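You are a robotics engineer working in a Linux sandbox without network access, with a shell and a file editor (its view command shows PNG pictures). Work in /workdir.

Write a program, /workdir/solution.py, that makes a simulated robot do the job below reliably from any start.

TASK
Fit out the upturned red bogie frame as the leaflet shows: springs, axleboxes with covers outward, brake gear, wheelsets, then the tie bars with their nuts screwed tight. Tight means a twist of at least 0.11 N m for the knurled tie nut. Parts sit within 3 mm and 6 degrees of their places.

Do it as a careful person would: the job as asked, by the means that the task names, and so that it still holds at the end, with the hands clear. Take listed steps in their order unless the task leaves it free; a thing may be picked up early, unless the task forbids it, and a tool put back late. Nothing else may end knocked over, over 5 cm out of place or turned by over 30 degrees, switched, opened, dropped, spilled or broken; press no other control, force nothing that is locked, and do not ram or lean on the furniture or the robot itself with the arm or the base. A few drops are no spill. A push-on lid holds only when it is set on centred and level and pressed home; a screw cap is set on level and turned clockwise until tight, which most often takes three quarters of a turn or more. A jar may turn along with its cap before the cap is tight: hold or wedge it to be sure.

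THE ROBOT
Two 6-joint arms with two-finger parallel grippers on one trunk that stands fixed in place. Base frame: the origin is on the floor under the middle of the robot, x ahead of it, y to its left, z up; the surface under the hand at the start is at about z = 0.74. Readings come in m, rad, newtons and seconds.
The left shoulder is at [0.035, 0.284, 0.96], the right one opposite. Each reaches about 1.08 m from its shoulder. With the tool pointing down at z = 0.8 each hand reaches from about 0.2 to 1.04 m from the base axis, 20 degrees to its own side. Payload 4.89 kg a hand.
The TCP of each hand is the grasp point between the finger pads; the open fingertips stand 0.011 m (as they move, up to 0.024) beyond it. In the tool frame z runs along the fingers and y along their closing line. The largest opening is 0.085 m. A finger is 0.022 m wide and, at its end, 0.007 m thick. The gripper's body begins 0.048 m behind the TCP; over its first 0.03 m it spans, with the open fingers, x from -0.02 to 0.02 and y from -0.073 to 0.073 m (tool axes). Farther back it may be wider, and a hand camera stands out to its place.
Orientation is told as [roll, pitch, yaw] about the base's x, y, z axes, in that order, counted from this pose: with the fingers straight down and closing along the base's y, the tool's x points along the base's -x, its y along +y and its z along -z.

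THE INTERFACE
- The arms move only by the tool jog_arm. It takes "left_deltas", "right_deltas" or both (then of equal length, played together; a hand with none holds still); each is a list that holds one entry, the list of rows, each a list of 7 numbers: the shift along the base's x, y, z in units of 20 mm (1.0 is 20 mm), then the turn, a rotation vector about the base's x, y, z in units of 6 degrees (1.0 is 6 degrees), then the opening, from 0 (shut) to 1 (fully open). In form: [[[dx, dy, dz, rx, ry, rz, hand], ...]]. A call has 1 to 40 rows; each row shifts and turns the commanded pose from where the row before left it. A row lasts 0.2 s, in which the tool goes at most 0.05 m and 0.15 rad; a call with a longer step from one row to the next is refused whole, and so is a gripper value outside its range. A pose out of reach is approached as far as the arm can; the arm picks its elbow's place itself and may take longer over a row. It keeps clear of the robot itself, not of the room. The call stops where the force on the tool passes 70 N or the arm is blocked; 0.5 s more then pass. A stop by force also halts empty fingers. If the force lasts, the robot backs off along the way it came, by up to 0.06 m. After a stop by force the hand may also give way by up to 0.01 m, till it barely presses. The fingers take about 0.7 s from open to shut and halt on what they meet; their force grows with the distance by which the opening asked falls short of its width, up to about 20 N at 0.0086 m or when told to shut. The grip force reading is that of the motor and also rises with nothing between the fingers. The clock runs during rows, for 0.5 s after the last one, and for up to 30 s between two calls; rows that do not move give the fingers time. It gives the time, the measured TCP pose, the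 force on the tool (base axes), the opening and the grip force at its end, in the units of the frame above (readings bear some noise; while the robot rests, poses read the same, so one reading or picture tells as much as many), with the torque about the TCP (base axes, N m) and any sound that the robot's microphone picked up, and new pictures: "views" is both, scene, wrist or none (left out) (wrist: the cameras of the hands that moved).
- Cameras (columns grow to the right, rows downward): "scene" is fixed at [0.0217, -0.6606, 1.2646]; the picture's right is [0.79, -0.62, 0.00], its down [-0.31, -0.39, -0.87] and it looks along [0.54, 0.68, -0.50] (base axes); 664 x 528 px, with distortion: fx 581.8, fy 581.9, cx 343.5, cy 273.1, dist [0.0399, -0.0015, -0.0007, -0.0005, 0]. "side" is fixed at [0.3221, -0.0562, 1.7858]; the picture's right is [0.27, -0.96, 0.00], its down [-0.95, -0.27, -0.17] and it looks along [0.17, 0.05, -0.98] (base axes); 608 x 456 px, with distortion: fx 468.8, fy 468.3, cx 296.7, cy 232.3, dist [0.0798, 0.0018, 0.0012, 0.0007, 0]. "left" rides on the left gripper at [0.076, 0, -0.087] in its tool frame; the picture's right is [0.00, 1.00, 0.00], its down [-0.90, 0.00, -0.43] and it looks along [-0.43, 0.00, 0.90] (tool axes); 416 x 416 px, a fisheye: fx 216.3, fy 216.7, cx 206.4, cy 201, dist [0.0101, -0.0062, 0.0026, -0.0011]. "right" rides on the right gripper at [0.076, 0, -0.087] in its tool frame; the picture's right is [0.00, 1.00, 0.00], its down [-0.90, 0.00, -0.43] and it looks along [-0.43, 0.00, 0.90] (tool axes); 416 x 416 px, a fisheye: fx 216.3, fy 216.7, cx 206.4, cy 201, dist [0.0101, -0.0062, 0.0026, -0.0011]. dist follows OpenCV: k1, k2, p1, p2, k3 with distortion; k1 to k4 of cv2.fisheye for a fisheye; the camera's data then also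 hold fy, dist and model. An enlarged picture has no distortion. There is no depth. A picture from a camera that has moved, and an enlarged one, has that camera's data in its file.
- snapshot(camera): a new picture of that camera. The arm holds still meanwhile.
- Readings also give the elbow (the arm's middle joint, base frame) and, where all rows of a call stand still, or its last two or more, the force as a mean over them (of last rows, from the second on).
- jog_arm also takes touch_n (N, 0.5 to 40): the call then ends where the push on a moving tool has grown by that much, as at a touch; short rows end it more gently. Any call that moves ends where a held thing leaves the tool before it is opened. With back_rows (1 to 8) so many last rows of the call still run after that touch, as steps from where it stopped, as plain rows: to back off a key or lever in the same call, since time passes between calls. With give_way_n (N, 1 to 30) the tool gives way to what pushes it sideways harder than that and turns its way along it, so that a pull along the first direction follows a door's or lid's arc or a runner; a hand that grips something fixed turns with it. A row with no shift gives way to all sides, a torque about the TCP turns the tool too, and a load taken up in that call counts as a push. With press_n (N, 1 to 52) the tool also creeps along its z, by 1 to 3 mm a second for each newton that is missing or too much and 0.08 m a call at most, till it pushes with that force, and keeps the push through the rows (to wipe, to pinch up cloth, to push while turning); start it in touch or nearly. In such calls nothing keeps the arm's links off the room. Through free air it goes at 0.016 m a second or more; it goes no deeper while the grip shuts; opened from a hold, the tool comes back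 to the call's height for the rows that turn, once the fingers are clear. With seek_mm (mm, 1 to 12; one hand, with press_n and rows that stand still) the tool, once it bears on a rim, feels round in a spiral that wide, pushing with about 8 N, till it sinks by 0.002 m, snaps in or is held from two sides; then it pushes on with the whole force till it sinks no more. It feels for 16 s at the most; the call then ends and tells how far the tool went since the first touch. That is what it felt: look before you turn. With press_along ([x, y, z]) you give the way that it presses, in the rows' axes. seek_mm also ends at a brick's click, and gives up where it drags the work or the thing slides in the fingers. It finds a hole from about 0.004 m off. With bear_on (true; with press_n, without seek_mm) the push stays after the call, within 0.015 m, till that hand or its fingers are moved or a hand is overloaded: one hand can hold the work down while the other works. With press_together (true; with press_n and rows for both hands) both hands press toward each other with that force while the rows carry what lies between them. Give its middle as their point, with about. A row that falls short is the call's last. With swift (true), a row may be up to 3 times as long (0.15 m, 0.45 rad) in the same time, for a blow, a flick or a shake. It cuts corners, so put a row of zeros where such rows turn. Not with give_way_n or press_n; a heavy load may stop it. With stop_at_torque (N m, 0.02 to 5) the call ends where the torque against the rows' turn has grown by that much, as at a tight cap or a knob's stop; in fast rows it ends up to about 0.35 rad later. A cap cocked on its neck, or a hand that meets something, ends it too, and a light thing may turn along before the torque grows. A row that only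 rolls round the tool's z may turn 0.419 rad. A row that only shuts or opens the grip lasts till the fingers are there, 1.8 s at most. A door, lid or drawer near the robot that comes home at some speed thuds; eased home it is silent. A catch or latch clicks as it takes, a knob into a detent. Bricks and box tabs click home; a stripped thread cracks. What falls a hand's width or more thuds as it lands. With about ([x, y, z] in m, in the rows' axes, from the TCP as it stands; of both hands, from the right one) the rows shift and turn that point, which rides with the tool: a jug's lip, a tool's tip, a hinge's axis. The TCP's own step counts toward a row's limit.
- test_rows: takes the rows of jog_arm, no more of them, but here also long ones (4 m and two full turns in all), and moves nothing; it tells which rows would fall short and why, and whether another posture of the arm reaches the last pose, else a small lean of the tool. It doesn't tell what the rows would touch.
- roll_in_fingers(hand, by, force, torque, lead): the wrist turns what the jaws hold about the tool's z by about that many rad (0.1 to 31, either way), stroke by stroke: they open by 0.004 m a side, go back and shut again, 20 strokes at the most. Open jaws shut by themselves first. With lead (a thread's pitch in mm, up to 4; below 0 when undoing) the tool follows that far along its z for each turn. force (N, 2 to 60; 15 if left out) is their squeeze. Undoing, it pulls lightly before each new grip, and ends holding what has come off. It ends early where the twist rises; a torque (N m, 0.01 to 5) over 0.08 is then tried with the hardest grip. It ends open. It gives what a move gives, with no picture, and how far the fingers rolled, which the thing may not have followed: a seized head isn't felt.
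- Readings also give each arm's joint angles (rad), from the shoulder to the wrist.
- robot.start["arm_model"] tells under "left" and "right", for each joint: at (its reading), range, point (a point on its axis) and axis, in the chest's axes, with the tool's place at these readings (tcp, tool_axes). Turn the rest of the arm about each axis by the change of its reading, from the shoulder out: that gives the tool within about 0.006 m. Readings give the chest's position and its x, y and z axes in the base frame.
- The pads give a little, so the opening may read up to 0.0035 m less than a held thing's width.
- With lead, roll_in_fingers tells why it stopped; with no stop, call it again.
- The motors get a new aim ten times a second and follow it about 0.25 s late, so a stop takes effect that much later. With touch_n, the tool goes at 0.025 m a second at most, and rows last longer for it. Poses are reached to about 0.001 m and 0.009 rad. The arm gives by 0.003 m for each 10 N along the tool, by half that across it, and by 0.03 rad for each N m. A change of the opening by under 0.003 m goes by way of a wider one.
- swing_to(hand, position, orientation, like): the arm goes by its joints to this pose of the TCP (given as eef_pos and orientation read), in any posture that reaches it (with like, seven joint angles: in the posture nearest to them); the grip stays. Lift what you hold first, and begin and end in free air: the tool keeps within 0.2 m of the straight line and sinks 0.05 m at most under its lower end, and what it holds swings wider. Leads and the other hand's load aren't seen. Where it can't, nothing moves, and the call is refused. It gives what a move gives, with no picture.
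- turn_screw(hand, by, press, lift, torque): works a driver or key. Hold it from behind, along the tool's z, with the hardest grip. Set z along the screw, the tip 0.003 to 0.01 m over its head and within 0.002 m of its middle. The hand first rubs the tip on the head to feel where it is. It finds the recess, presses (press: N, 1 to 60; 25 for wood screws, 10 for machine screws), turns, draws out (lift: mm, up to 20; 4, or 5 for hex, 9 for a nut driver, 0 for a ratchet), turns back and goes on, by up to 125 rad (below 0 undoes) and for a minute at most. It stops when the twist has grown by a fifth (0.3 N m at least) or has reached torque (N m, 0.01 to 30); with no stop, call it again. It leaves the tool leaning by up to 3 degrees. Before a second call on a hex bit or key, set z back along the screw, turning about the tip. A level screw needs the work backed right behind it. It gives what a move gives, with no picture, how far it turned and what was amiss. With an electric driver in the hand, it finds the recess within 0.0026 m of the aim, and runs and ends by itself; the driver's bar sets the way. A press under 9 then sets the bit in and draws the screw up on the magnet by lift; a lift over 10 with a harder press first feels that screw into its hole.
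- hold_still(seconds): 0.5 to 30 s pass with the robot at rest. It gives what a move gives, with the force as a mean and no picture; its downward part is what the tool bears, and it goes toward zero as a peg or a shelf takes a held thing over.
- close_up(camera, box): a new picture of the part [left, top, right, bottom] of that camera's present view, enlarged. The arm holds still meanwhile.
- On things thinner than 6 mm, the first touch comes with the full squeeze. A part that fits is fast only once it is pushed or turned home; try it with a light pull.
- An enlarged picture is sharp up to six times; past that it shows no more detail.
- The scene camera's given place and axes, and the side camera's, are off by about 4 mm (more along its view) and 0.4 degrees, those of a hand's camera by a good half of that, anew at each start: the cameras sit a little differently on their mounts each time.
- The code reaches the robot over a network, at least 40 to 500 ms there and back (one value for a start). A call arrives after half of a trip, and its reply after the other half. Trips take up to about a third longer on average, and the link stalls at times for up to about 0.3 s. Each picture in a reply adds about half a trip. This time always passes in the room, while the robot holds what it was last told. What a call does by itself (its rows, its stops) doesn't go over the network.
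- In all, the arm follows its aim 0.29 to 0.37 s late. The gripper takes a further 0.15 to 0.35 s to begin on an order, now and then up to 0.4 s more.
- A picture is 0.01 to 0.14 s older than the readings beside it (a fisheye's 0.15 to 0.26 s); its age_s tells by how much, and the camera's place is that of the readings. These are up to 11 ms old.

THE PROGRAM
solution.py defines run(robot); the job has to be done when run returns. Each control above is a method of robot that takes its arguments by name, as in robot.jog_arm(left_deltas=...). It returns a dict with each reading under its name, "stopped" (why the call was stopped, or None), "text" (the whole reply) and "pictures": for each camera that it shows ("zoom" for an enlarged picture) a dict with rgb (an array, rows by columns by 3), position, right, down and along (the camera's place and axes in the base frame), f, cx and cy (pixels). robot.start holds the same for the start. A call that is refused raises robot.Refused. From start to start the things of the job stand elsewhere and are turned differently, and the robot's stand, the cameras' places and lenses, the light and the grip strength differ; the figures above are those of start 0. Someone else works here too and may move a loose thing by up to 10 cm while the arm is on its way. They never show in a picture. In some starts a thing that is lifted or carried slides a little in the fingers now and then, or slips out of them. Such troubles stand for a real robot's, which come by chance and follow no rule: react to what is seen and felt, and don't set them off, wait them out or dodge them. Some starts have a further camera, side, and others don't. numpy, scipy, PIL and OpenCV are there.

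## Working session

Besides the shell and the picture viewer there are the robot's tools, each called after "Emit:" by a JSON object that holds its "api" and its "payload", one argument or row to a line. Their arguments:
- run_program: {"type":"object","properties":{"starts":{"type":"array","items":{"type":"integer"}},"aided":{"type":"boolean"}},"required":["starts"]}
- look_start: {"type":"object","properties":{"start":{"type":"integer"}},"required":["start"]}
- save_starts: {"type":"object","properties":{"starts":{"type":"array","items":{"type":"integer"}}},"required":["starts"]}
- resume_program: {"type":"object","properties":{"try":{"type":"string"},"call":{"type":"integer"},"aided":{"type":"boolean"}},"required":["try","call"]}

Start 0 reads:
time_s: 0.0
left_eef_pos: [0.6401, 0.1776, 1.0178]
left_orientation: [0.0, 0.0, 0.0]
left_contact_force: [0.0, -0.1, -0.5]
left_moment: [0.03, 0.01, 0.02]
left_finger_gap: 0.0851
left_gripper_force: 0.2
left_joint angles: [0.182, 0.326, 0.0, 1.51, 1.836, 1.571, 0.182]
left_elbow: [0.1915, 0.3866, 1.3638]
right_eef_pos: [0.4822, -0.2857, 1.0982]
right_orientation: [0.0, 0.0, 0.0]
right_contact_force: [-0.2, -0.1, 0.5]
right_moment: [0.01, 0.02, 0.0]
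right_finger_gap: 0.0853
right_gripper_force: 0.1
right_joint angles: [0.0, -0.161, 0.0, 1.833, 1.672, 1.571, 0.0]
right_elbow: [-0.0027, -0.414, 1.3793]
chest position: [-0.0001, 0.0001, 0.96]
chest axes: [[1.0, 0.0004, 0.0], [-0.0004, 1.0, 0.0], [0.0, 0.0, 1.0]]
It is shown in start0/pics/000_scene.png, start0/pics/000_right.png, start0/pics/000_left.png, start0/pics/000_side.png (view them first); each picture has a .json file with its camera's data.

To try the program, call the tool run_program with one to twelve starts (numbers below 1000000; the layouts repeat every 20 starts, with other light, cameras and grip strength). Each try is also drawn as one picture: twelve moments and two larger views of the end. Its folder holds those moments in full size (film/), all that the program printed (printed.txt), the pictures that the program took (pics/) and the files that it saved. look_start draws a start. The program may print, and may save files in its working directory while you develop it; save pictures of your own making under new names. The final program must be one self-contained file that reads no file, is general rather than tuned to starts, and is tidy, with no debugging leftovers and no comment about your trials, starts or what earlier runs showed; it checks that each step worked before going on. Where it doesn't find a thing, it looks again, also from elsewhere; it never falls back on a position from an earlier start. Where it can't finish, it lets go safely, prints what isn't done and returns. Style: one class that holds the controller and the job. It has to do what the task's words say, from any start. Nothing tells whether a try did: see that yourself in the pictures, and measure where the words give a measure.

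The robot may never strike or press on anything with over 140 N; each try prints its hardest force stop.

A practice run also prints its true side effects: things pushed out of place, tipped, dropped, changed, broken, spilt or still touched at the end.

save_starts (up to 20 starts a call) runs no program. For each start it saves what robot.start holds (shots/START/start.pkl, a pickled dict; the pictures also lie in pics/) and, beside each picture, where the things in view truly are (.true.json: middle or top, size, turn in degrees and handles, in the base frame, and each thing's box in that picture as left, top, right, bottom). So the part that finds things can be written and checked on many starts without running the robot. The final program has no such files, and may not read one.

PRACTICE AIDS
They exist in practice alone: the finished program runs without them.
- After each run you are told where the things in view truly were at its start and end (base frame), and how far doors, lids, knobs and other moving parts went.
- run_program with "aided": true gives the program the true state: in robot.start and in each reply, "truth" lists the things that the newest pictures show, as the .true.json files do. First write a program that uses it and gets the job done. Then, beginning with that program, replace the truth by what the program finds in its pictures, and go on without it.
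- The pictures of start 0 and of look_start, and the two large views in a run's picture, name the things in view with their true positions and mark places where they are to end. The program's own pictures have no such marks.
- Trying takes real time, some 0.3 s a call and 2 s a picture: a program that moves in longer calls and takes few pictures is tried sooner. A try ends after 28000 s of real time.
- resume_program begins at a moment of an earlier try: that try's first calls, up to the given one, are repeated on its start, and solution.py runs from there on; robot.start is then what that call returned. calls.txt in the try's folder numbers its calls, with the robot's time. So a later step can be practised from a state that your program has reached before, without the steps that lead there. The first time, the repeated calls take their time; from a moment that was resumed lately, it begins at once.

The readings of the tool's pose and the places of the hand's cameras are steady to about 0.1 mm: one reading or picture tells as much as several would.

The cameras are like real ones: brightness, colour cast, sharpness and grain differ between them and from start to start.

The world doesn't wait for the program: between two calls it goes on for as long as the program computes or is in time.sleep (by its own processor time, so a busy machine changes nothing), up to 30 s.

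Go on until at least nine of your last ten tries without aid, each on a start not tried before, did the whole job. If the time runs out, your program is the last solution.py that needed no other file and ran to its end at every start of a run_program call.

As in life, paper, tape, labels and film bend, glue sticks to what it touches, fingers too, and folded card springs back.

```bash
cd /workdir; ls -laR . | head -50; nproc; free -g; python3 -c "import sys,numpy,scipy,cv2;print(sys.version,numpy.__version__,scipy.__version__,cv2.__version__)"; pip list 2>/dev/null
```

```text
.:
total 16
drwxr-xr-x  4 agent agent 4096 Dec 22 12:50 .
drwxr-xr-x 22 root  root  4096 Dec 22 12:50 ..
drwxr-xr-x  2 agent agent 4096 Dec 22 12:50 pics
drwxr-xr-x  3 agent agent 4096 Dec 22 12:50 start0

./pics:
total 8
drwxr-xr-x 2 agent agent 4096 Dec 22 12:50 .
drwxr-xr-x 4 agent agent 4096 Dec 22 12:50 ..

./start0:
total 12
drwxr-xr-x 3 agent agent 4096 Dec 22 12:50 .
drwxr-xr-x 4 agent agent 4096 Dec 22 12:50 ..
drwxr-xr-x 2 agent agent 4096 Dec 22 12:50 pics

./start0/pics:
total 1384
drwxr-xr-x 2 agent agent   4096 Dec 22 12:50 .
drwxr-xr-x 3 agent agent   4096 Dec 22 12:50 ..
-rw-r--r-- 1 agent agent    268 Jan  1  1970 000_left.json
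-rw-r--r-- 1 agent agent 252205 Jan  1  1970 000_left.png
-rw-r--r-- 1 agent agent    272 Jan  1  1970 000_right.json
-rw-r--r-- 1 agent agent 236784 Jan  1  1970 000_right.png
-rw-r--r-- 1 agent agent    278 Jan  1  1970 000_scene.json
-rw-r--r-- 1 agent agent 499163 Jan  1  1970 000_scene.png
-rw-r--r-- 1 agent agent    274 Jan  1  1970 000_side.json
-rw-r--r-- 1 agent agent 397499 Jan  1  1970 000_side.png
2
               total        used        free      shared  buff/cache   available
Mem:               3           0           3           0           0           3
Swap:              0           0           0
3.13.15 (main, Aug  5 2026, 12:25:43) [GCC 15.3.0] 2.3.5 1.16.1 4.12.0
```

View /workdir/start0/pics/000_scene.png

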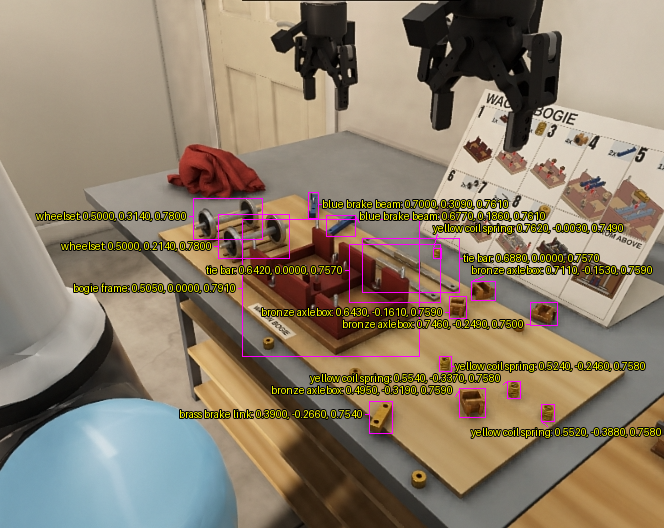

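View /workdir/start0/pics/000_side.png

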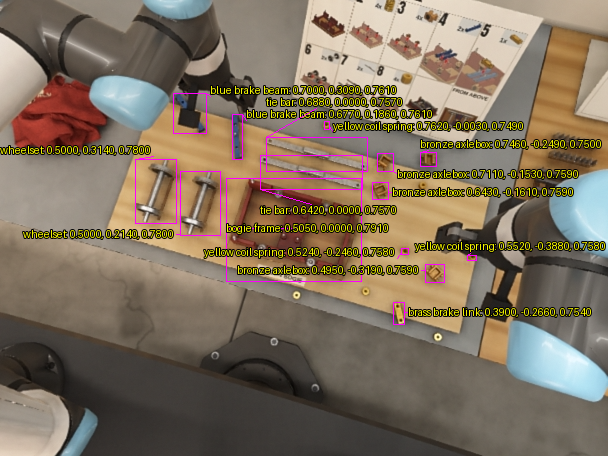

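View /workdir/start0/pics/000_left.png

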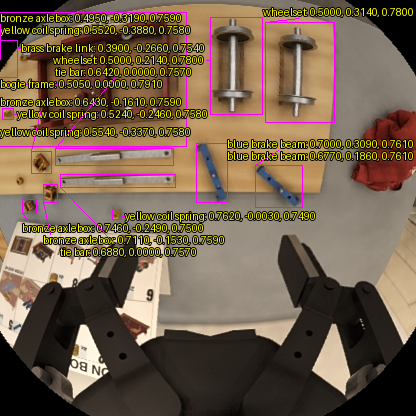

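View /workdir/start0/pics/000_right.png

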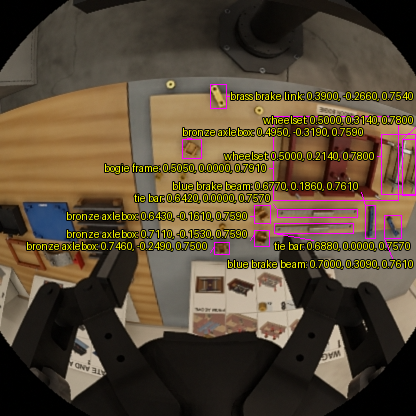

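Emit:
{"api": "save_starts", "payload": {
  "starts": [0,1,2,3,4,5,6,7,8,9,10,11,12,13,14,15,16,17,18,19]
}}

```text
shots/0: start.pkl, pics/000_scene.true.json, pics/000_right.true.json, pics/000_left.true.json, pics/000_side.true.json
shots/1: start.pkl, pics/000_scene.true.json, pics/000_right.true.json, pics/000_left.true.json, pics/000_side.true.json
shots/2: start.pkl, pics/000_scene.true.json, pics/000_right.true.json, pics/000_left.true.json, pics/000_side.true.json
shots/3: start.pkl, pics/000_scene.true.json, pics/000_right.true.json, pics/000_left.true.json, pics/000_side.true.json
shots/4: start.pkl, pics/000_scene.true.json, pics/000_right.true.json, pics/000_left.true.json, pics/000_side.true.json
shots/5: start.pkl, pics/000_scene.true.json, pics/000_right.true.json, pics/000_left.true.json, pics/000_side.true.json
shots/6: start.pkl, pics/000_scene.true.json, pics/000_right.true.json, pics/000_left.true.json, pics/000_side.true.json
shots/7: start.pkl, pics/000_scene.true.json, pics/000_right.true.json, pics/000_left.true.json, pics/000_side.true.json
shots/8: start.pkl, pics/000_scene.true.json, pics/000_right.true.json, pics/000_left.true.json, pics/000_side.true.json
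shots/9: start.pkl, pics/000_scene.true.json, pics/000_right.true.json, pics/000_left.true.json, pics/000_side.true.json
shots/10: start.pkl, pics/000_scene.true.json, pics/000_right.true.json, pics/000_left.true.json, pics/000_side.true.json
shots/11: start.pkl, pics/000_scene.true.json, pics/000_right.true.json, pics/000_left.true.json, pics/000_side.true.json
shots/12: start.pkl, pics/000_scene.true.json, pics/000_right.true.json, pics/000_left.true.json, pics/000_side.true.json
shots/13: start.pkl, pics/000_scene.true.json, pics/000_right.true.json, pics/000_left.true.json, pics/000_side.true.json
shots/14: start.pkl, pics/000_scene.true.json, pics/000_right.true.json, pics/000_left.true.json, pics/000_side.true.json
shots/15: start.pkl, pics/000_scene.true.json, pics/000_right.true.json, pics/000_left.true.json, pics/000_side.true.json
shots/16: start.pkl, pics/000_scene.true.json, pics/000_right.true.json, pics/000_left.true.json, pics/000_side.true.json
shots/17: start.pkl, pics/000_scene.true.json, pics/000_right.true.json, pics/000_left.true.json, pics/000_side.true.json
shots/18: start.pkl, pics/000_scene.true.json, pics/000_right.true.json, pics/000_left.true.json, pics/000_side.true.json
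shots/19: start.pkl, pics/000_scene.true.json, pics/000_right.true.json, pics/000_left.true.json, pics/000_side.true.json
```

```bash
cd /workdir; ls -R shots | head -40; cat start0/pics/*.json; python3 -c "
import pkgutil
print(sorted(m.name for m in pkgutil.iter_modules() if 'site-packages' in str(m.module_finder)))"; which gcc g++ cc
```

```text
shots:
0
1
10
11
12
13
14
15
16
17
18
19
2
3
4
5
6
7
8
9

shots/0:
pics
start.pkl

shots/0/pics:
000_left.json
000_left.png
000_left.true.json
000_right.json
000_right.png
000_right.true.json
000_scene.json
000_scene.png
000_scene.true.json
000_side.json
000_side.png
000_side.true.json

{"position": [0.5637, 0.1774, 1.1046], "right": [-0.0011, 1.0, 0.0], "down": [0.9028, 0.001, 0.4303], "along": [0.4303, 0.0005, -0.9028], "f": 216.3, "cx": 206.4, "cy": 201.0, "fy": 216.7, "dist": [0.0101, -0.0062, 0.0026, -0.0011], "model": "fisheye", "age_s": 0.224}{"position": [0.4062, -0.2858, 1.1857], "right": [-0.001, 1.0, 0.0008], "down": [0.9027, 0.0006, 0.4304], "along": [0.4304, 0.0011, -0.9027], "f": 216.3, "cx": 206.4, "cy": 201.0, "fy": 216.7, "dist": [0.0101, -0.0062, 0.0026, -0.0011], "model": "fisheye", "age_s": 0.161}{"position": [0.0217, -0.6606, 1.2646], "right": [0.7853, -0.6191, 0.0], "down": [-0.3088, -0.3917, -0.8667], "along": [0.5366, 0.6807, -0.4988], "f": 581.8, "cx": 343.5, "cy": 273.1, "fy": 581.9, "dist": [0.0399, -0.0015, -0.0007, -0.0005, 0], "model": "radial", "age_s": 0.07}{"position": [0.3221, -0.0562, 1.7858], "right": [0.2743, -0.9617, 0.0], "down": [-0.947, -0.2701, -0.1737], "along": [0.167, 0.0476, -0.9848], "f": 468.8, "cx": 296.7, "cy": 232.3, "fy": 468.3, "dist": [0.0798, 0.0018, 0.0012, 0.0007, 0], "model": "radial", "age_s": 0.101}['OpenGL', 'PIL', 'absl', 'etils', 'fsspec', 'glfw', 'importlib_resources',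 'mujoco', 'numpy', 'scipy', 'typing_extensions', 'zipp']which: no gcc in (/usr/local/sbin:/usr/local/bin:/usr/sbin:/usr/bin:/sbin:/bin)
which: no g++ in (/usr/local/sbin:/usr/local/bin:/usr/sbin:/usr/bin:/sbin:/bin)
which: no cc in (/usr/local/sbin:/usr/local/bin:/usr/sbin:/usr/bin:/sbin:/bin)
```

```bash
cd /workdir; cat shots/0/pics/000_scene.true.json; echo; python3 -c "
import pickle
d=pickle.load(open('shots/0/start.pkl','rb'))
for k,v in d.items():
    if k=='pictures':
        for c,p in v.items(): print(c,{a:(b if a!='rgb' else b.shape) for a,b in p.items()})
    else: print(k,':',v)
"
```

```text
{"time_s": 0.0, "things": [{"name": "bogie frame", "centre": [0.505, 0.0, 0.791], "size": [0.264, 0.164, 0.084], "yaw": -90.0, "tilt": 0, "foot_top_z": [0.749, 0.833], "box": [242, 219, 419, 356]}, {"name": "yellow coil spring", "centre": [0.554, -0.337, 0.758], "size": [0.014, 0.014, 0.018], "yaw": 161.0, "tilt": 0, "foot_top_z": [0.749, 0.767], "box": [507, 381, 520, 398]}, {"name": "bronze axlebox", "centre": [0.746, -0.249, 0.75], "size": [0.032, 0.023, 0.02], "yaw": 103.0, "tilt": 0, "foot_top_z": [0.74, 0.76], "box": [530, 302, 557, 325]}, {"name": "yellow coil spring", "centre": [0.762, -0.003, 0.749], "size": [0.014, 0.014, 0.018], "yaw": 3.0, "tilt": 0, "foot_top_z": [0.74, 0.758], "box": [433, 248, 441, 258]}, {"name": "bronze axlebox", "centre": [0.711, -0.153, 0.759], "size": [0.032, 0.023, 0.02], "yaw": 162.0, "tilt": 0, "foot_top_z": [0.749, 0.769], "box": [471, 281, 495, 300]}, {"name": "yellow coil spring", "centre": [0.524, -0.246, 0.758], "size": [0.014, 0.014, 0.018], "yaw": 13.0, "tilt": 0, "foot_top_z": [0.749, 0.767], "box": [439, 356, 451, 371]}, {"name": "bronze axlebox", "centre": [0.643, -0.161, 0.759], "size": [0.032, 0.023, 0.02], "yaw": 37.0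, "tilt": 0, "foot_top_z": [0.749, 0.769], "box": [449, 296, 466, 318]}, {"name": "yellow coil spring", "centre": [0.552, -0.388, 0.758], "size": [0.014, 0.014, 0.018], "yaw": 41.0, "tilt": 0, "foot_top_z": [0.749, 0.767], "box": [541, 404, 554, 421]}, {"name": "bronze axlebox", "centre": [0.495, -0.319, 0.759], "size": [0.032, 0.023, 0.02], "yaw": 58.0, "tilt": 0, "foot_top_z": [0.749, 0.769], "box": [459, 388, 485, 417]}, {"name": "wheelset", "centre": [0.5, 0.314, 0.78], "size": [0.062, 0.062, 0.146], "yaw": -90.0, "tilt": 90, "foot_top_z": [0.748, 0.812], "box": [193, 198, 262, 239]}, {"name": "tie bar", "centre": [0.642, 0.0, 0.757], "size": [0.238, 0.014, 0.017], "yaw": -90.0, "tilt": 0, "foot_top_z": [0.749, 0.766], "box": [349, 244, 440, 302]}, {"name": "blue brake beam", "centre": [0.677, 0.186, 0.761], "size": [0.016, 0.104, 0.025], "yaw": -69.0, "tilt": 0, "foot_top_z": [0.749, 0.774], "box": [326, 215, 355, 236]}, {"name": "wheelset", "centre": [0.5, 0.214, 0.78], "size": [0.062, 0.062, 0.146], "yaw": -90.0, "tilt": 90, "foot_top_z": [0.748, 0.812], "box": [218, 214, 289, 258]}, {"name": "tie bar", "centre": [0.688, 0.0, 0.757], "size": [0.238, 0.014, 0.017], "yaw": -90.0, "tilt": 0, "foot_top_z": [0.749, 0.766], "box": [362, 238, 459, 292]}, {"name": "blue brake beam", "centre": [0.7, 0.309, 0.761], "size": [0.016, 0.104, 0.025], "yaw": 141.0, "tilt": 0, "foot_top_z": [0.749, 0.774], "box": [308, 192, 318, 218]}, {"name": "brass brake link", "centre": [0.39, -0.266, 0.754], "size": [0.044, 0.013, 0.011], "yaw": 27.0, "tilt": 0, "foot_top_z": [0.749, 0.76], "box": [369, 401, 392, 433]}]}
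stopped : None
text : time_s: 0.0
left_eef_pos: [0.6401, 0.1776, 1.0178]
left_orientation: [0.0, 0.0, 0.0]
left_contact_force: [0.0, -0.1, -0.5]
left_moment: [0.03, 0.01, 0.02]
left_finger_gap: 0.0851
left_gripper_force: 0.2
left_joint angles: [0.182, 0.326, 0.0, 1.51, 1.836, 1.571, 0.182]
left_elbow: [0.1915, 0.3866, 1.3638]
right_eef_pos: [0.4822, -0.2857, 1.0982]
right_orientation: [0.0, 0.0, 0.0]
right_contact_force: [-0.2, -0.1, 0.5]
right_moment: [0.01, 0.02, 0.0]
right_finger_gap: 0.0853
right_gripper_force: 0.1
right_joint angles: [0.0, -0.161, 0.0, 1.833, 1.672, 1.571, 0.0]
right_elbow: [-0.0027, -0.414, 1.3793]
chest position: [-0.0001, 0.0001, 0.96]
chest axes: [[1.0, 0.0004, 0.0], [-0.0004, 1.0, 0.0], [0.0, 0.0, 1.0]]
time_s : 0.0
left_eef_pos : [0.6401, 0.1776, 1.0178]
left_orientation : [0.0, 0.0, 0.0]
left_contact_force : [0.0, -0.1, -0.5]
left_moment : [0.03, 0.01, 0.02]
left_finger_gap : 0.0851
left_gripper_force : 0.2
left_joint angles : [0.182, 0.326, 0.0, 1.51, 1.836, 1.571, 0.182]
left_elbow : [0.1915, 0.3866, 1.3638]
right_eef_pos : [0.4822, -0.2857, 1.0982]
right_orientation : [0.0, 0.0, 0.0]
right_contact_force : [-0.2, -0.1, 0.5]
right_moment : [0.01, 0.02, 0.0]
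right_finger_gap : 0.0853
right_gripper_force : 0.1
right_joint angles : [0.0, -0.161, 0.0, 1.833, 1.672, 1.571, 0.0]
right_elbow : [-0.0027, -0.414, 1.3793]
chest position : [-0.0001, 0.0001, 0.96]
chest axes : [[1.0, 0.0004, 0.0], [-0.0004, 1.0, 0.0], [0.0, 0.0, 1.0]]
scene {'position': array([ 0.0217, -0.6606,  1.2646]), 'right': array([ 0.7853, -0.6191,  0.    ]), 'down': array([-0.3088, -0.3917, -0.8667]), 'along': array([ 0.5366,  0.6807, -0.4988]), 'f': 581.8, 'cx': 343.5, 'cy': 273.1, 'fy': 581.9, 'dist': array([ 0.0399, -0.0015, -0.0007, -0.0005,  0.    ]), 'model': 'radial', 'age_s': 0.07, 'rgb': (528, 664, 3)}
right {'position': array([ 0.4062, -0.2858,  1.1857]), 'right': array([-1.e-03,  1.e+00,  8.e-04]), 'down': array([9.027e-01, 6.000e-04, 4.304e-01]), 'along': array([ 0.4304,  0.0011, -0.9027]), 'f': 216.3, 'cx': 206.4, 'cy': 201.0, 'fy': 216.7, 'dist': array([ 0.0101, -0.0062,  0.0026, -0.0011]), 'model': 'fisheye', 'age_s': 0.161, 'rgb': (416, 416, 3)}
left {'position': array([0.5637, 0.1774, 1.1046]), 'right': array([-0.0011,  1.    ,  0.    ]), 'down': array([0.9028, 0.001 , 0.4303]), 'along': array([ 4.303e-01,  5.000e-04, -9.028e-01]), 'f': 216.3, 'cx': 206.4, 'cy': 201.0, 'fy': 216.7, 'dist': array([ 0.0101, -0.0062,  0.0026, -0.0011]), 'model': 'fisheye', 'age_s': 0.224, 'rgb': (416, 416, 3)}
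side {'position': array([ 0.3221, -0.0562,  1.7858]), 'right': array([ 0.2743, -0.9617,  0.    ]), 'down': array([-0.947 , -0.2701, -0.1737]), 'along': array([ 0.167 ,  0.0476, -0.9848]), 'f': 468.8, 'cx': 296.7, 'cy': 232.3, 'fy': 468.3, 'dist': array([0.0798, 0.0018, 0.0012, 0.0007, 0.    ]), 'model': 'radial', 'age_s': 0.101, 'rgb': (456, 608, 3)}
arm_model : {'left': {'at': [0.18151, 0.32603, 0.0, 1.51023, 1.83626, 1.5708, 0.18186], 'range': [[-2.96706, 2.96706], [-1.65806, 1.95477], [0.0, 0.0], [0.03491, 2.86234], [-1.15192, 4.76475], [-2.96706, 2.96706], [-3.05433, 3.05433]], 'point': [[0.06, 0.42, 0.0], [0.0351, 0.2843, 0.0], [0.0351, 0.2843, 0.0], [0.1926, 0.3885, 0.4026], [0.5647, 0.3202, 0.2998], [0.5417, 0.1953, 0.2998], [0.6401, 0.1773, 0.1998]], 'axis': [[0.0, 0.0, -1.0], [0.1806, 0.9836, 0.0], [0.0, 0.0, 0.0], [0.1806, 0.9836, 0.0], [-0.1806, -0.9836, 0.0], [0.9836, -0.1806, 0.0001], [-0.0001, 0.0001, 1.0]], 'slides': [False, False, False, False, False, False, False], 'tcp': [0.6401, 0.1772, 0.0578], 'tool_axes': [[-1.0, -0.0003, -0.0001], [-0.0003, 1.0, -0.0001], [0.0001, -0.0001, -1.0]]}, 'right': {'at': [0.00017, -0.16074, 0.0, 1.83207, 1.67168, 1.57027, -0.00017], 'range': [[-2.96706, 2.96706], [-1.65806, 1.95477], [0.0, 0.0], [0.03491, 2.86234], [-1.15192, 4.76475], [-2.96706, 2.96706], [-3.05433, 3.05433]], 'point': [[0.06, -0.42, 0.0], [0.06, -0.282, 0.0], [0.06, -0.282, 0.0], [-0.008, -0.413, 0.4195], [0.382, -0.413, 0.3802], [0.382, -0.286, 0.3802], [0.4821, -0.2859, 0.2802]], 'axis': [[0.0, 0.0, 1.0], [-0.0001, 1.0, 0.0], [0.0, 0.0, 0.0], [-0.0001, 1.0, 0.0], [0.0001, -1.0, 0.0], [-1.0, -0.0001, -0.0003], [0.0003, 0.0005, -1.0]], 'slides': [False, False, False, False, False, False, False], 'tcp': [0.4821, -0.2858, 0.1382], 'tool_axes': [[-1.0, -0.0002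, -0.0003], [-0.0002, 1.0, 0.0005], [0.0003, 0.0005, -1.0]]}}
```

View /workdir/shots/0/pics/000_scene.png

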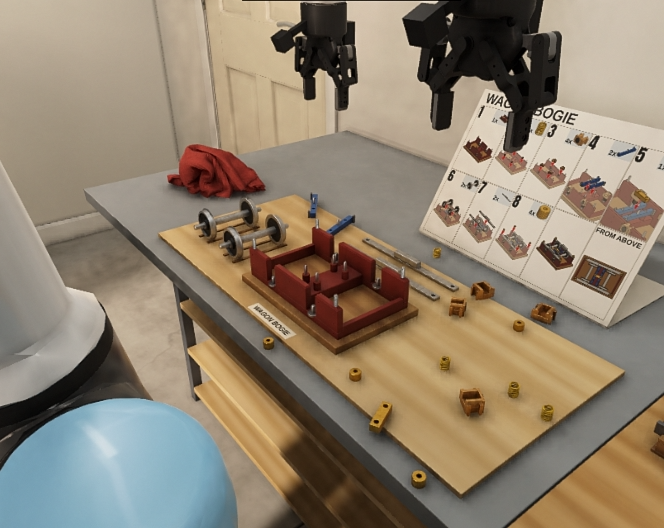

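```bash
cd /workdir; mkdir -p tmp; cat > tools_montage.py <<'E'
import cv2, numpy as np, sys
def montage(files, cols, out, scale=1.0, labels=None):
    ims=[cv2.imread(f) if isinstance(f,str) else f for f in files]
    h=max(i.shape[0] for i in ims); w=max(i.shape[1] for i in ims)
    rows=(len(ims)+cols-1)//cols
    M=np.zeros((rows*h,cols*w,3),np.uint8)
    for k,i in enumerate(ims):
        r,c=divmod(k,cols); M[r*h:r*h+i.shape[0],c*w:c*w+i.shape[1]]=i
        if labels: cv2.putText(M,str(labels[k]),(c*w+5,r*h+20),0,0.6,(0,255,0),2)
    if scale!=1: M=cv2.resize(M,None,fx=scale,fy=scale,interpolation=cv2.INTER_AREA if scale<1 else cv2.INTER_CUBIC)
    cv2.imwrite(out,M)
if __name__=='__main__':
    import os
    montage(sys.argv[4:],int(sys.argv[2]),sys.argv[1],float(sys.argv[3]),[os.path.basename(f)[:-4] for f in sys.argv[4:]])
E
python3 -c "
from tools_montage import *
for k in range(0,20,6):
    r=range(k,min(k+6,20))
    montage([f'shots/{i}/pics/000_scene.png' for i in r],3,f'tmp/m{k}.png',1,list(r))
import json,glob,pickle
for s in range(20):
    T={}
    for f in glob.glob(f'shots/{s}/pics/*.true.json'):
        for t in json.load(open(f))['things']:
            T[(t['name'],tuple(t['centre']))]=t
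    d=pickle.load(open(f'shots/{s}/start.pkl','rb'))
    print('START',s,d['left_eef_pos'],d['right_eef_pos'],d['chest position'],list(d['pictures']),d['pictures']['scene']['position'])
    by={}
    for (n,c),t in sorted(T.items()): by.setdefault(n,[]).append('(%.3f %.3f %.3f y%d%s)'%(*c,t['yaw'],' t%d'%t['tilt'] if t['tilt'] else ''))
    if s<8:
      for n in by: print('   ',n,' '.join(by[n]))
    else: print('   ',by['bogie frame'],{n:len(by[n]) for n in by})
"
```

```text
START 0 [0.6401, 0.1776, 1.0178] [0.4822, -0.2857, 1.0982] [-0.0001, 0.0001, 0.96] ['scene', 'right', 'left', 'side'] [ 0.0217 -0.6606  1.2646]
    blue brake beam (0.677 0.186 0.761 y-69) (0.700 0.309 0.761 y141)
    bogie frame (0.505 0.000 0.791 y-90)
    brass brake link (0.390 -0.266 0.754 y27)
    bronze axlebox (0.495 -0.319 0.759 y58) (0.643 -0.161 0.759 y37) (0.711 -0.153 0.759 y162) (0.746 -0.249 0.750 y103)
    tie bar (0.642 0.000 0.757 y-90) (0.688 0.000 0.757 y-90)
    wheelset (0.500 0.214 0.780 y-90 t90) (0.500 0.314 0.780 y-90 t90)
    yellow coil spring (0.524 -0.246 0.758 y13) (0.552 -0.388 0.758 y41) (0.554 -0.337 0.758 y161) (0.762 -0.003 0.749 y3)
START 1 [0.5799, 0.181, 1.0184] [0.689, -0.244, 1.0329] [0.0, -0.0001, 0.96] ['scene', 'right', 'left', 'side'] [ 0.1128 -0.6872  1.3065]
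    blue brake beam (0.742 0.427 0.761 y-92) (0.764 0.249 0.761 y33)
    bogie frame (0.563 0.121 0.791 y-84)
    brass brake link (0.745 -0.219 0.754 y162)
    bronze axlebox (0.472 -0.297 0.759 y-6) (0.475 -0.153 0.759 y-33) (0.552 -0.293 0.759 y-45) (0.738 -0.265 0.759 y20)
    tie bar (0.692 0.100 0.757 y-90) (0.783 -0.017 0.754 y99 t12)
    wheelset (0.550 0.314 0.780 y-90 t90) (0.550 0.414 0.780 y-90 t90)
    yellow coil spring (0.437 -0.340 0.749 y127) (0.583 -0.205 0.758 y-23) (0.615 -0.270 0.758 y132) (0.713 -0.093 0.758 y-105)
START 2 [0.5511, 0.1022, 1.1013] [0.5234, -0.3099, 1.0174] [-0.0, 0.0, 0.9599] ['scene', 'right', 'left', 'side'] [ 0.563  -0.787   1.4905]
    blue brake beam (0.704 0.357 0.760 y-63 t15) (0.794 0.063 0.761 y-157)
    bogie frame (0.655 -0.050 0.791 y-90)
    brass brake link (0.630 -0.235 0.754 y-60)
    bronze axlebox (0.680 -0.387 0.759 y-6) (0.772 -0.024 0.759 y161) (0.802 -0.470 0.750 y-180) (0.837 -0.145 0.759 y-19)
    tie bar (0.541 -0.147 0.757 y-93) (0.851 0.035 0.757 y90)
    wheelset (0.650 0.164 0.780 y-90 t90) (0.650 0.264 0.780 y-90 t90)
    yellow coil spring (0.590 -0.258 0.758 y-167) (0.699 -0.423 0.758 y113) (0.834 -0.293 0.758 y11) (0.856 -0.234 0.758 y19)
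START 3 [0.513, 0.2265, 1.0755] [0.5278, -0.1887, 1.0231] [-0.0001, -0.0001, 0.96] ['scene', 'right', 'left', 'side'] [ 0.0806 -0.751   1.0763]
    blue brake beam (0.573 0.453 0.761 y-177) (0.635 0.383 0.761 y167)
    bogie frame (0.455 0.100 0.791 y-90)
    brass brake link (0.572 -0.247 0.754 y171)
    bronze axlebox (0.370 -0.267 0.759 y-108) (0.429 -0.181 0.759 y103) (0.448 -0.131 0.759 y148) (0.674 -0.064 0.756 y-20 t21)
    tie bar (0.592 0.100 0.757 y-90) (0.638 0.100 0.757 y-90)
    wheelset (0.450 0.314 0.780 y-90 t90) (0.450 0.414 0.780 y-90 t90)
    yellow coil spring (0.346 -0.138 0.758 y66) (0.496 -0.284 0.758 y131) (0.554 -0.298 0.758 y26) (0.575 -0.058 0.758 y-34)
START 4 [0.6685, 0.2195, 1.0466] [0.6704, -0.4128, 1.0464] [0.0, 0.0001, 0.9601] ['scene', 'right', 'left', 'side'] [ 0.3531 -0.8931  1.1943]
    blue brake beam (0.714 0.305 0.761 y0) (0.762 0.305 0.761 y0)
    bogie frame (0.605 0.050 0.791 y-90)
    brass brake link (0.799 -0.104 0.754 y-156)
    bronze axlebox (0.504 -0.145 0.759 y135) (0.515 -0.366 0.755 y-117 t16) (0.637 -0.292 0.759 y-99) (0.690 -0.359 0.756 y23 t26)
    tie bar (0.749 0.098 0.757 y-92) (0.841 0.284 0.748 y-86)
    wheelset (0.600 0.264 0.780 y-90 t90) (0.600 0.364 0.780 y-90 t90)
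    yellow coil spring (0.486 -0.300 0.758 y-61) (0.492 -0.195 0.758 y112) (0.577 -0.152 0.758 y-54) (0.716 -0.138 0.758 y33)
START 5 [0.6227, 0.0556, 1.002] [0.6582, -0.419, 1.0408] [0.0, 0.0, 0.9601] ['scene', 'right', 'left', 'side'] [ 0.4666 -0.9615  1.1539]
    blue brake beam (0.532 0.329 0.761 y-99) (0.758 0.104 0.761 y74)
    bogie frame (0.555 -0.050 0.791 y-90)
    brass brake link (0.439 -0.114 0.754 y121)
    bronze axlebox (0.419 -0.330 0.750 y89) (0.443 -0.232 0.759 y12) (0.517 -0.493 0.750 y166) (0.542 -0.332 0.759 y82)
    tie bar (0.692 -0.050 0.757 y-90) (0.738 -0.050 0.757 y-90)
    wheelset (0.550 0.164 0.780 y-90 t90) (0.550 0.264 0.780 y-90 t90)
    yellow coil spring (0.498 -0.443 0.758 y136) (0.580 -0.401 0.758 y103) (0.717 -0.234 0.758 y156) (0.721 -0.430 0.758 y101)
START 6 [0.5587, 0.042, 1.0623] [0.5365, -0.3679, 1.0426] [-0.0001, 0.0001, 0.9602] ['scene', 'right', 'left', 'side'] [ 0.1245 -0.7597  1.1831]
    blue brake beam (0.650 0.240 0.761 y-173) (0.725 0.233 0.761 y17)
    bogie frame (0.555 -0.050 0.791 y-90)
    brass brake link (0.678 -0.178 0.754 y-54)
    bronze axlebox (0.588 -0.260 0.759 y-77) (0.648 -0.419 0.759 y139) (0.671 -0.353 0.759 y178) (0.745 -0.370 0.759 y-129)
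    tie bar (0.673 -0.017 0.757 y-93) (0.726 -0.082 0.757 y88)
    wheelset (0.550 0.164 0.780 y-90 t90) (0.550 0.264 0.780 y-90 t90)
    yellow coil spring (0.416 -0.009 0.749 y-128) (0.418 -0.260 0.749 y-157) (0.420 -0.388 0.749 y116) (0.446 0.034 0.758 y-87)
START 7 [0.5465, 0.1249, 1.0678] [0.5033, -0.2467, 1.0902] [0.0, 0.0001, 0.96] ['scene', 'right', 'left', 'side'] [ 0.0062 -0.6563  1.2074]
    blue brake beam (0.524 0.270 0.758 y-168 t21) (0.655 0.440 0.761 y-88)
    bogie frame (0.622 0.034 0.791 y-107)
    brass brake link (0.717 -0.227 0.754 y101)
    bronze axlebox (0.529 -0.270 0.757 y-44 t29) (0.600 -0.339 0.759 y-140) (0.644 -0.278 0.759 y131) (0.878 -0.237 0.755 y-118 t20)
    tie bar (0.792 0.050 0.757 y-90) (0.838 0.050 0.757 y-90)
    wheelset (0.650 0.264 0.780 y-90 t90) (0.650 0.364 0.780 y-90 t90)
    yellow coil spring (0.551 -0.364 0.749 y-3) (0.595 -0.240 0.758 y-74) (0.779 -0.370 0.749 y-84) (0.820 -0.368 0.749 y-30)
START 8 [0.6356, 0.2236, 1.0307] [0.564, -0.3044, 1.09] [0.0002, -0.0002, 0.9601] ['scene', 'right', 'left', 'side'] [ 0.1333 -0.8293  1.1688]
    ['(0.555 0.000 0.791 y-90)'] {'blue brake beam': 2, 'bogie frame': 1, 'brass brake link': 1, 'bronze axlebox': 4, 'tie bar': 2, 'wheelset': 2, 'yellow coil spring': 4}
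START 9 [0.5489, 0.1141, 1.0415] [0.5654, -0.4334, 1.0923] [-0.0002, -0.0, 0.9601] ['scene', 'right', 'left', 'side'] [ 0.2217 -0.8086  1.1825]
    ['(0.570 -0.030 0.791 y83)'] {'blue brake beam': 2, 'bogie frame': 1, 'brass brake link': 1, 'bronze axlebox': 4, 'tie bar': 2, 'wheelset': 2, 'yellow coil spring': 4}
START 10 [0.5285, 0.1871, 1.1076] [0.4944, -0.3524, 1.0037] [0.0, -0.0002, 0.9601] ['scene', 'right', 'left', 'side'] [-0.1174 -0.961   1.2384]
    ['(0.622 -0.021 0.791 y-88)'] {'blue brake beam': 2, 'bogie frame': 1, 'brass brake link': 1, 'bronze axlebox': 4, 'tie bar': 2, 'wheelset': 2, 'yellow coil spring': 4}
START 11 [0.6079, 0.296, 1.0597] [0.6195, -0.298, 1.0701] [0.0002, 0.0001, 0.9601] ['scene', 'right', 'left', 'side'] [ 0.0087 -0.5985  1.2555]
    ['(0.505 0.100 0.791 y-90)'] {'blue brake beam': 2, 'bogie frame': 1, 'brass brake link': 1, 'bronze axlebox': 4, 'tie bar': 2, 'wheelset': 2, 'yellow coil spring': 4}
START 12 [0.5524, 0.0943, 1.0369] [0.5956, -0.3201, 1.0189] [-0.0001, 0.0002, 0.9601] ['scene', 'right', 'left', 'side'] [ 0.1377 -0.8774  1.0923]
    ['(0.655 0.000 0.791 y-90)'] {'blue brake beam': 2, 'bogie frame': 1, 'brass brake link': 1, 'bronze axlebox': 4, 'tie bar': 2, 'wheelset': 2, 'yellow coil spring': 4}
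START 13 [0.5285, 0.1868, 1.0859] [0.5972, -0.3207, 1.0113] [0.0001, -0.0, 0.9602] ['scene', 'right', 'left', 'side'] [ 0.1928 -0.7875  1.1203]
    ['(0.626 0.043 0.791 y87)'] {'blue brake beam': 2, 'bogie frame': 1, 'brass brake link': 1, 'bronze axlebox': 4, 'tie bar': 2, 'wheelset': 2, 'yellow coil spring': 4}
START 14 [0.5512, 0.1001, 1.0159] [0.6452, -0.3051, 1.0328] [-0.0001, -0.0001, 0.9599] ['scene', 'right', 'left', 'side'] [-0.0353 -0.6032  1.2212]
    ['(0.605 0.000 0.791 y-90)'] {'blue brake beam': 2, 'bogie frame': 1, 'brass brake link': 1, 'bronze axlebox': 4, 'tie bar': 2, 'wheelset': 2, 'yellow coil spring': 4}
START 15 [0.6269, 0.1492, 1.0044] [0.6247, -0.3834, 1.0639] [0.0, 0.0001, 0.9599] ['scene', 'right', 'left', 'side'] [ 0.1815 -0.6707  1.4197]
    ['(0.555 0.050 0.791 y-90)'] {'blue brake beam': 2, 'bogie frame': 1, 'brass brake link': 1, 'bronze axlebox': 4, 'tie bar': 2, 'wheelset': 2, 'yellow coil spring': 4}
START 16 [0.5517, 0.235, 1.0973] [0.5677, -0.1922, 1.0866] [-0.0002, 0.0003, 0.9599] ['scene', 'right', 'left', 'side'] [ 0.3087 -0.8089  1.2482]
    ['(0.605 0.050 0.791 y-90)'] {'blue brake beam': 2, 'bogie frame': 1, 'brass brake link': 1, 'bronze axlebox': 4, 'tie bar': 2, 'wheelset': 2, 'yellow coil spring': 4}
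START 17 [0.6132, 0.1899, 1.0314] [0.6126, -0.4475, 1.0196] [0.0, -0.0, 0.96] ['scene', 'right', 'left', 'side'] [ 0.2724 -0.8226  1.2598]
    ['(0.505 0.050 0.791 y-90)'] {'blue brake beam': 2, 'bogie frame': 1, 'brass brake link': 1, 'bronze axlebox': 4, 'tie bar': 2, 'wheelset': 2, 'yellow coil spring': 4}
START 18 [0.6642, 0.3524, 1.0417] [0.5289, -0.1856, 1.0603] [0.0001, 0.0, 0.9599] ['scene', 'right', 'left', 'side'] [ 0.0664 -1.0412  1.3928]
    ['(0.655 0.050 0.791 y-90)'] {'blue brake beam': 2, 'bogie frame': 1, 'brass brake link': 1, 'bronze axlebox': 4, 'tie bar': 2, 'wheelset': 2, 'yellow coil spring': 4}
START 19 [0.5245, 0.1983, 1.0937] [0.494, -0.2648, 1.1008] [-0.0002, -0.0001, 0.96] ['scene', 'right', 'left', 'side'] [ 0.1756 -0.7199  1.2895]
    ['(0.455 0.100 0.791 y-90)'] {'blue brake beam': 2, 'bogie frame': 1, 'brass brake link': 1, 'bronze axlebox': 4, 'tie bar': 2, 'wheelset': 2, 'yellow coil spring': 4}
```

View /workdir/tmp/m0.png

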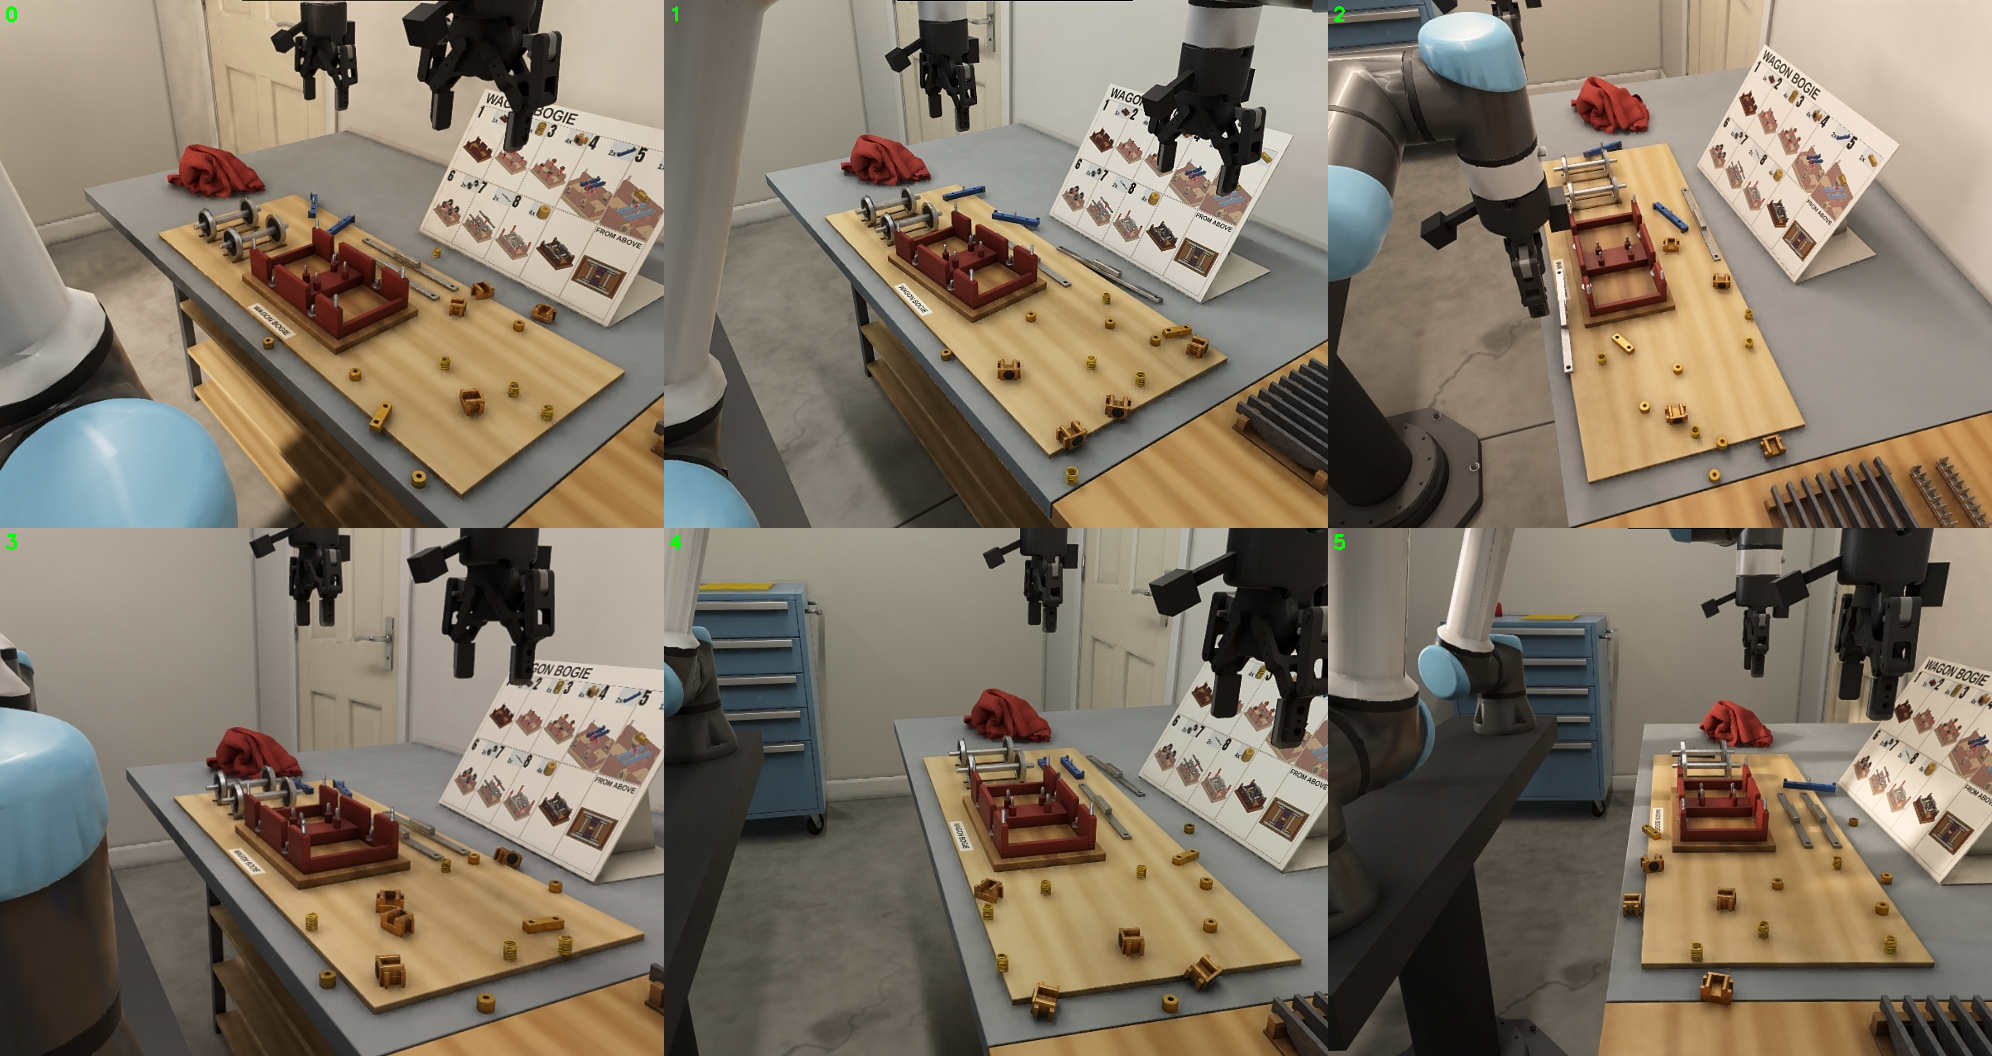

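```bash
cd /workdir; cat > base.py <<'E'
import numpy as np, pickle, cv2
from scipy.spatial.transform import Rotation as Rot
R0=np.diag([-1.,1.,-1.])
def Rz(a): return Rot.from_euler('z',a).as_matrix()
def Rx(a): return Rot.from_euler('x',a).as_matrix()
def Ry(a): return Rot.from_euler('y',a).as_matrix()
class B:
    def __init__(s,robot):
        s.r=robot; s.last=robot.start; s.cmd={}; s.n=0
        for h in('left','right'):
            p,R=s.pose(h); s.cmd[h]=[p,R,min(1,s.last[h+'_finger_gap']/.085)]
    def pose(s,h):
        return np.array(s.last[h+'_eef_pos']),Rot.from_euler('xyz',s.last[h+'_orientation']).as_matrix()@R0
    def move(s,h,p=None,R=None,g=None,step=.04,hold=0,**kw):
        p0,Ra,g0=s.cmd[h]
        p=p0 if p is None else np.array(p,float); R=Ra if R is None else R; g=g0 if g is None else g
        rv=Rot.from_matrix(R@Ra.T).as_rotvec()
        n=int(max(1,np.ceil(np.linalg.norm(p-p0)/step),np.ceil(np.linalg.norm(rv)/.14)))
        row=[*((p-p0)/n/.02),*(np.degrees(rv)/n/6),g]
        rows=[[float(x) for x in row]]*n+[[0,0,0,0,0,0,float(g)]]*hold
        s.last=s.r.jog_arm(**{h+'_deltas':[rows]},**kw)
        s.cmd[h]=[p,R,g]
        q,Q=s.pose(h)
        print(h,'t',s.last['time_s'],'cmd',p.round(4),'err',((q-p)*1000).round(2),np.degrees(Rot.from_matrix(Q@R.T).as_rotvec()).round(2),'F',s.last[h+'_contact_force'],'gap',s.last[h+'_finger_gap'],s.last[h+'_gripper_force'],s.last['stopped'])
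        if s.last['stopped']: s.cmd[h]=[q,Q,g]
        return s.last
    def save(s,name,pic,h=None):
        d=dict(pic); d['read']={k:v for k,v in s.last.items() if k.startswith(('left_','right_'))}
        pickle.dump(d,open(name+'.pkl','wb')); cv2.imwrite(name+'.png',pic['rgb'][...,::-1])
    def snap(s,c,name):
        r=s.r.snapshot(camera=c); s.save(name,r['pictures'][c]); return r
    def zoom(s,c,box,name):
        r=s.r.close_up(camera=c,box=[int(b) for b in box]); s.save(name,r['pictures']['zoom']); return r
    def aim(s,h,target,dist,yaw=0,pitch=0):
        R=Rz(yaw)@Ry(pitch)@R0
        cam=np.array(target)-dist*R@np.array([-.43,0,.9028])
        s.move(h,cam-R@np.array([.076,0,-.087]),R,hold=1)
E
cat base.py > solution.py; cat >> solution.py <<'E'
def run(robot):
    b=B(robot)
    print(robot.start.get('truth'))
    b.move('left',[.5,.4,1.05]); b.move('right',[.45,-.45,1.0])
    r=b.zoom('scene',[410,80,664,334],'leaf_scene'); print(r['text']); print({k:(v if k!='rgb' else v.shape) for k,v in r['pictures']['zoom'].items()}); print(r.keys())
    b.zoom('scene',[235,200,425,360],'frame_scene')
    b.zoom('side',[220,165,370,295],'frame_side')
    b.aim('right',[.86,-.13,.87],.33,0,-.6)
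    b.snap('right','leaf0')
    r=b.zoom('right',[80,80,336,300],'leaf1'); print(r['text']); print({k:(v if k!='rgb' else v.shape) for k,v in r['pictures']['zoom'].items()})
    b.zoom('right',[80,100,210,230],'leaf2')
    b.zoom('right',[200,100,330,230],'leaf3')
    b.zoom('right',[80,180,210,310],'leaf4')
    b.zoom('right',[200,180,330,310],'leaf5')
    b.aim('right',[.505,0,.79],.25,0,.444)
    b.snap('right','top0')
    b.zoom('right',[76,100,336,300],'top1')
    b.zoom('right',[156,150,256,250],'top2')
E
```

```text
(no output)
```

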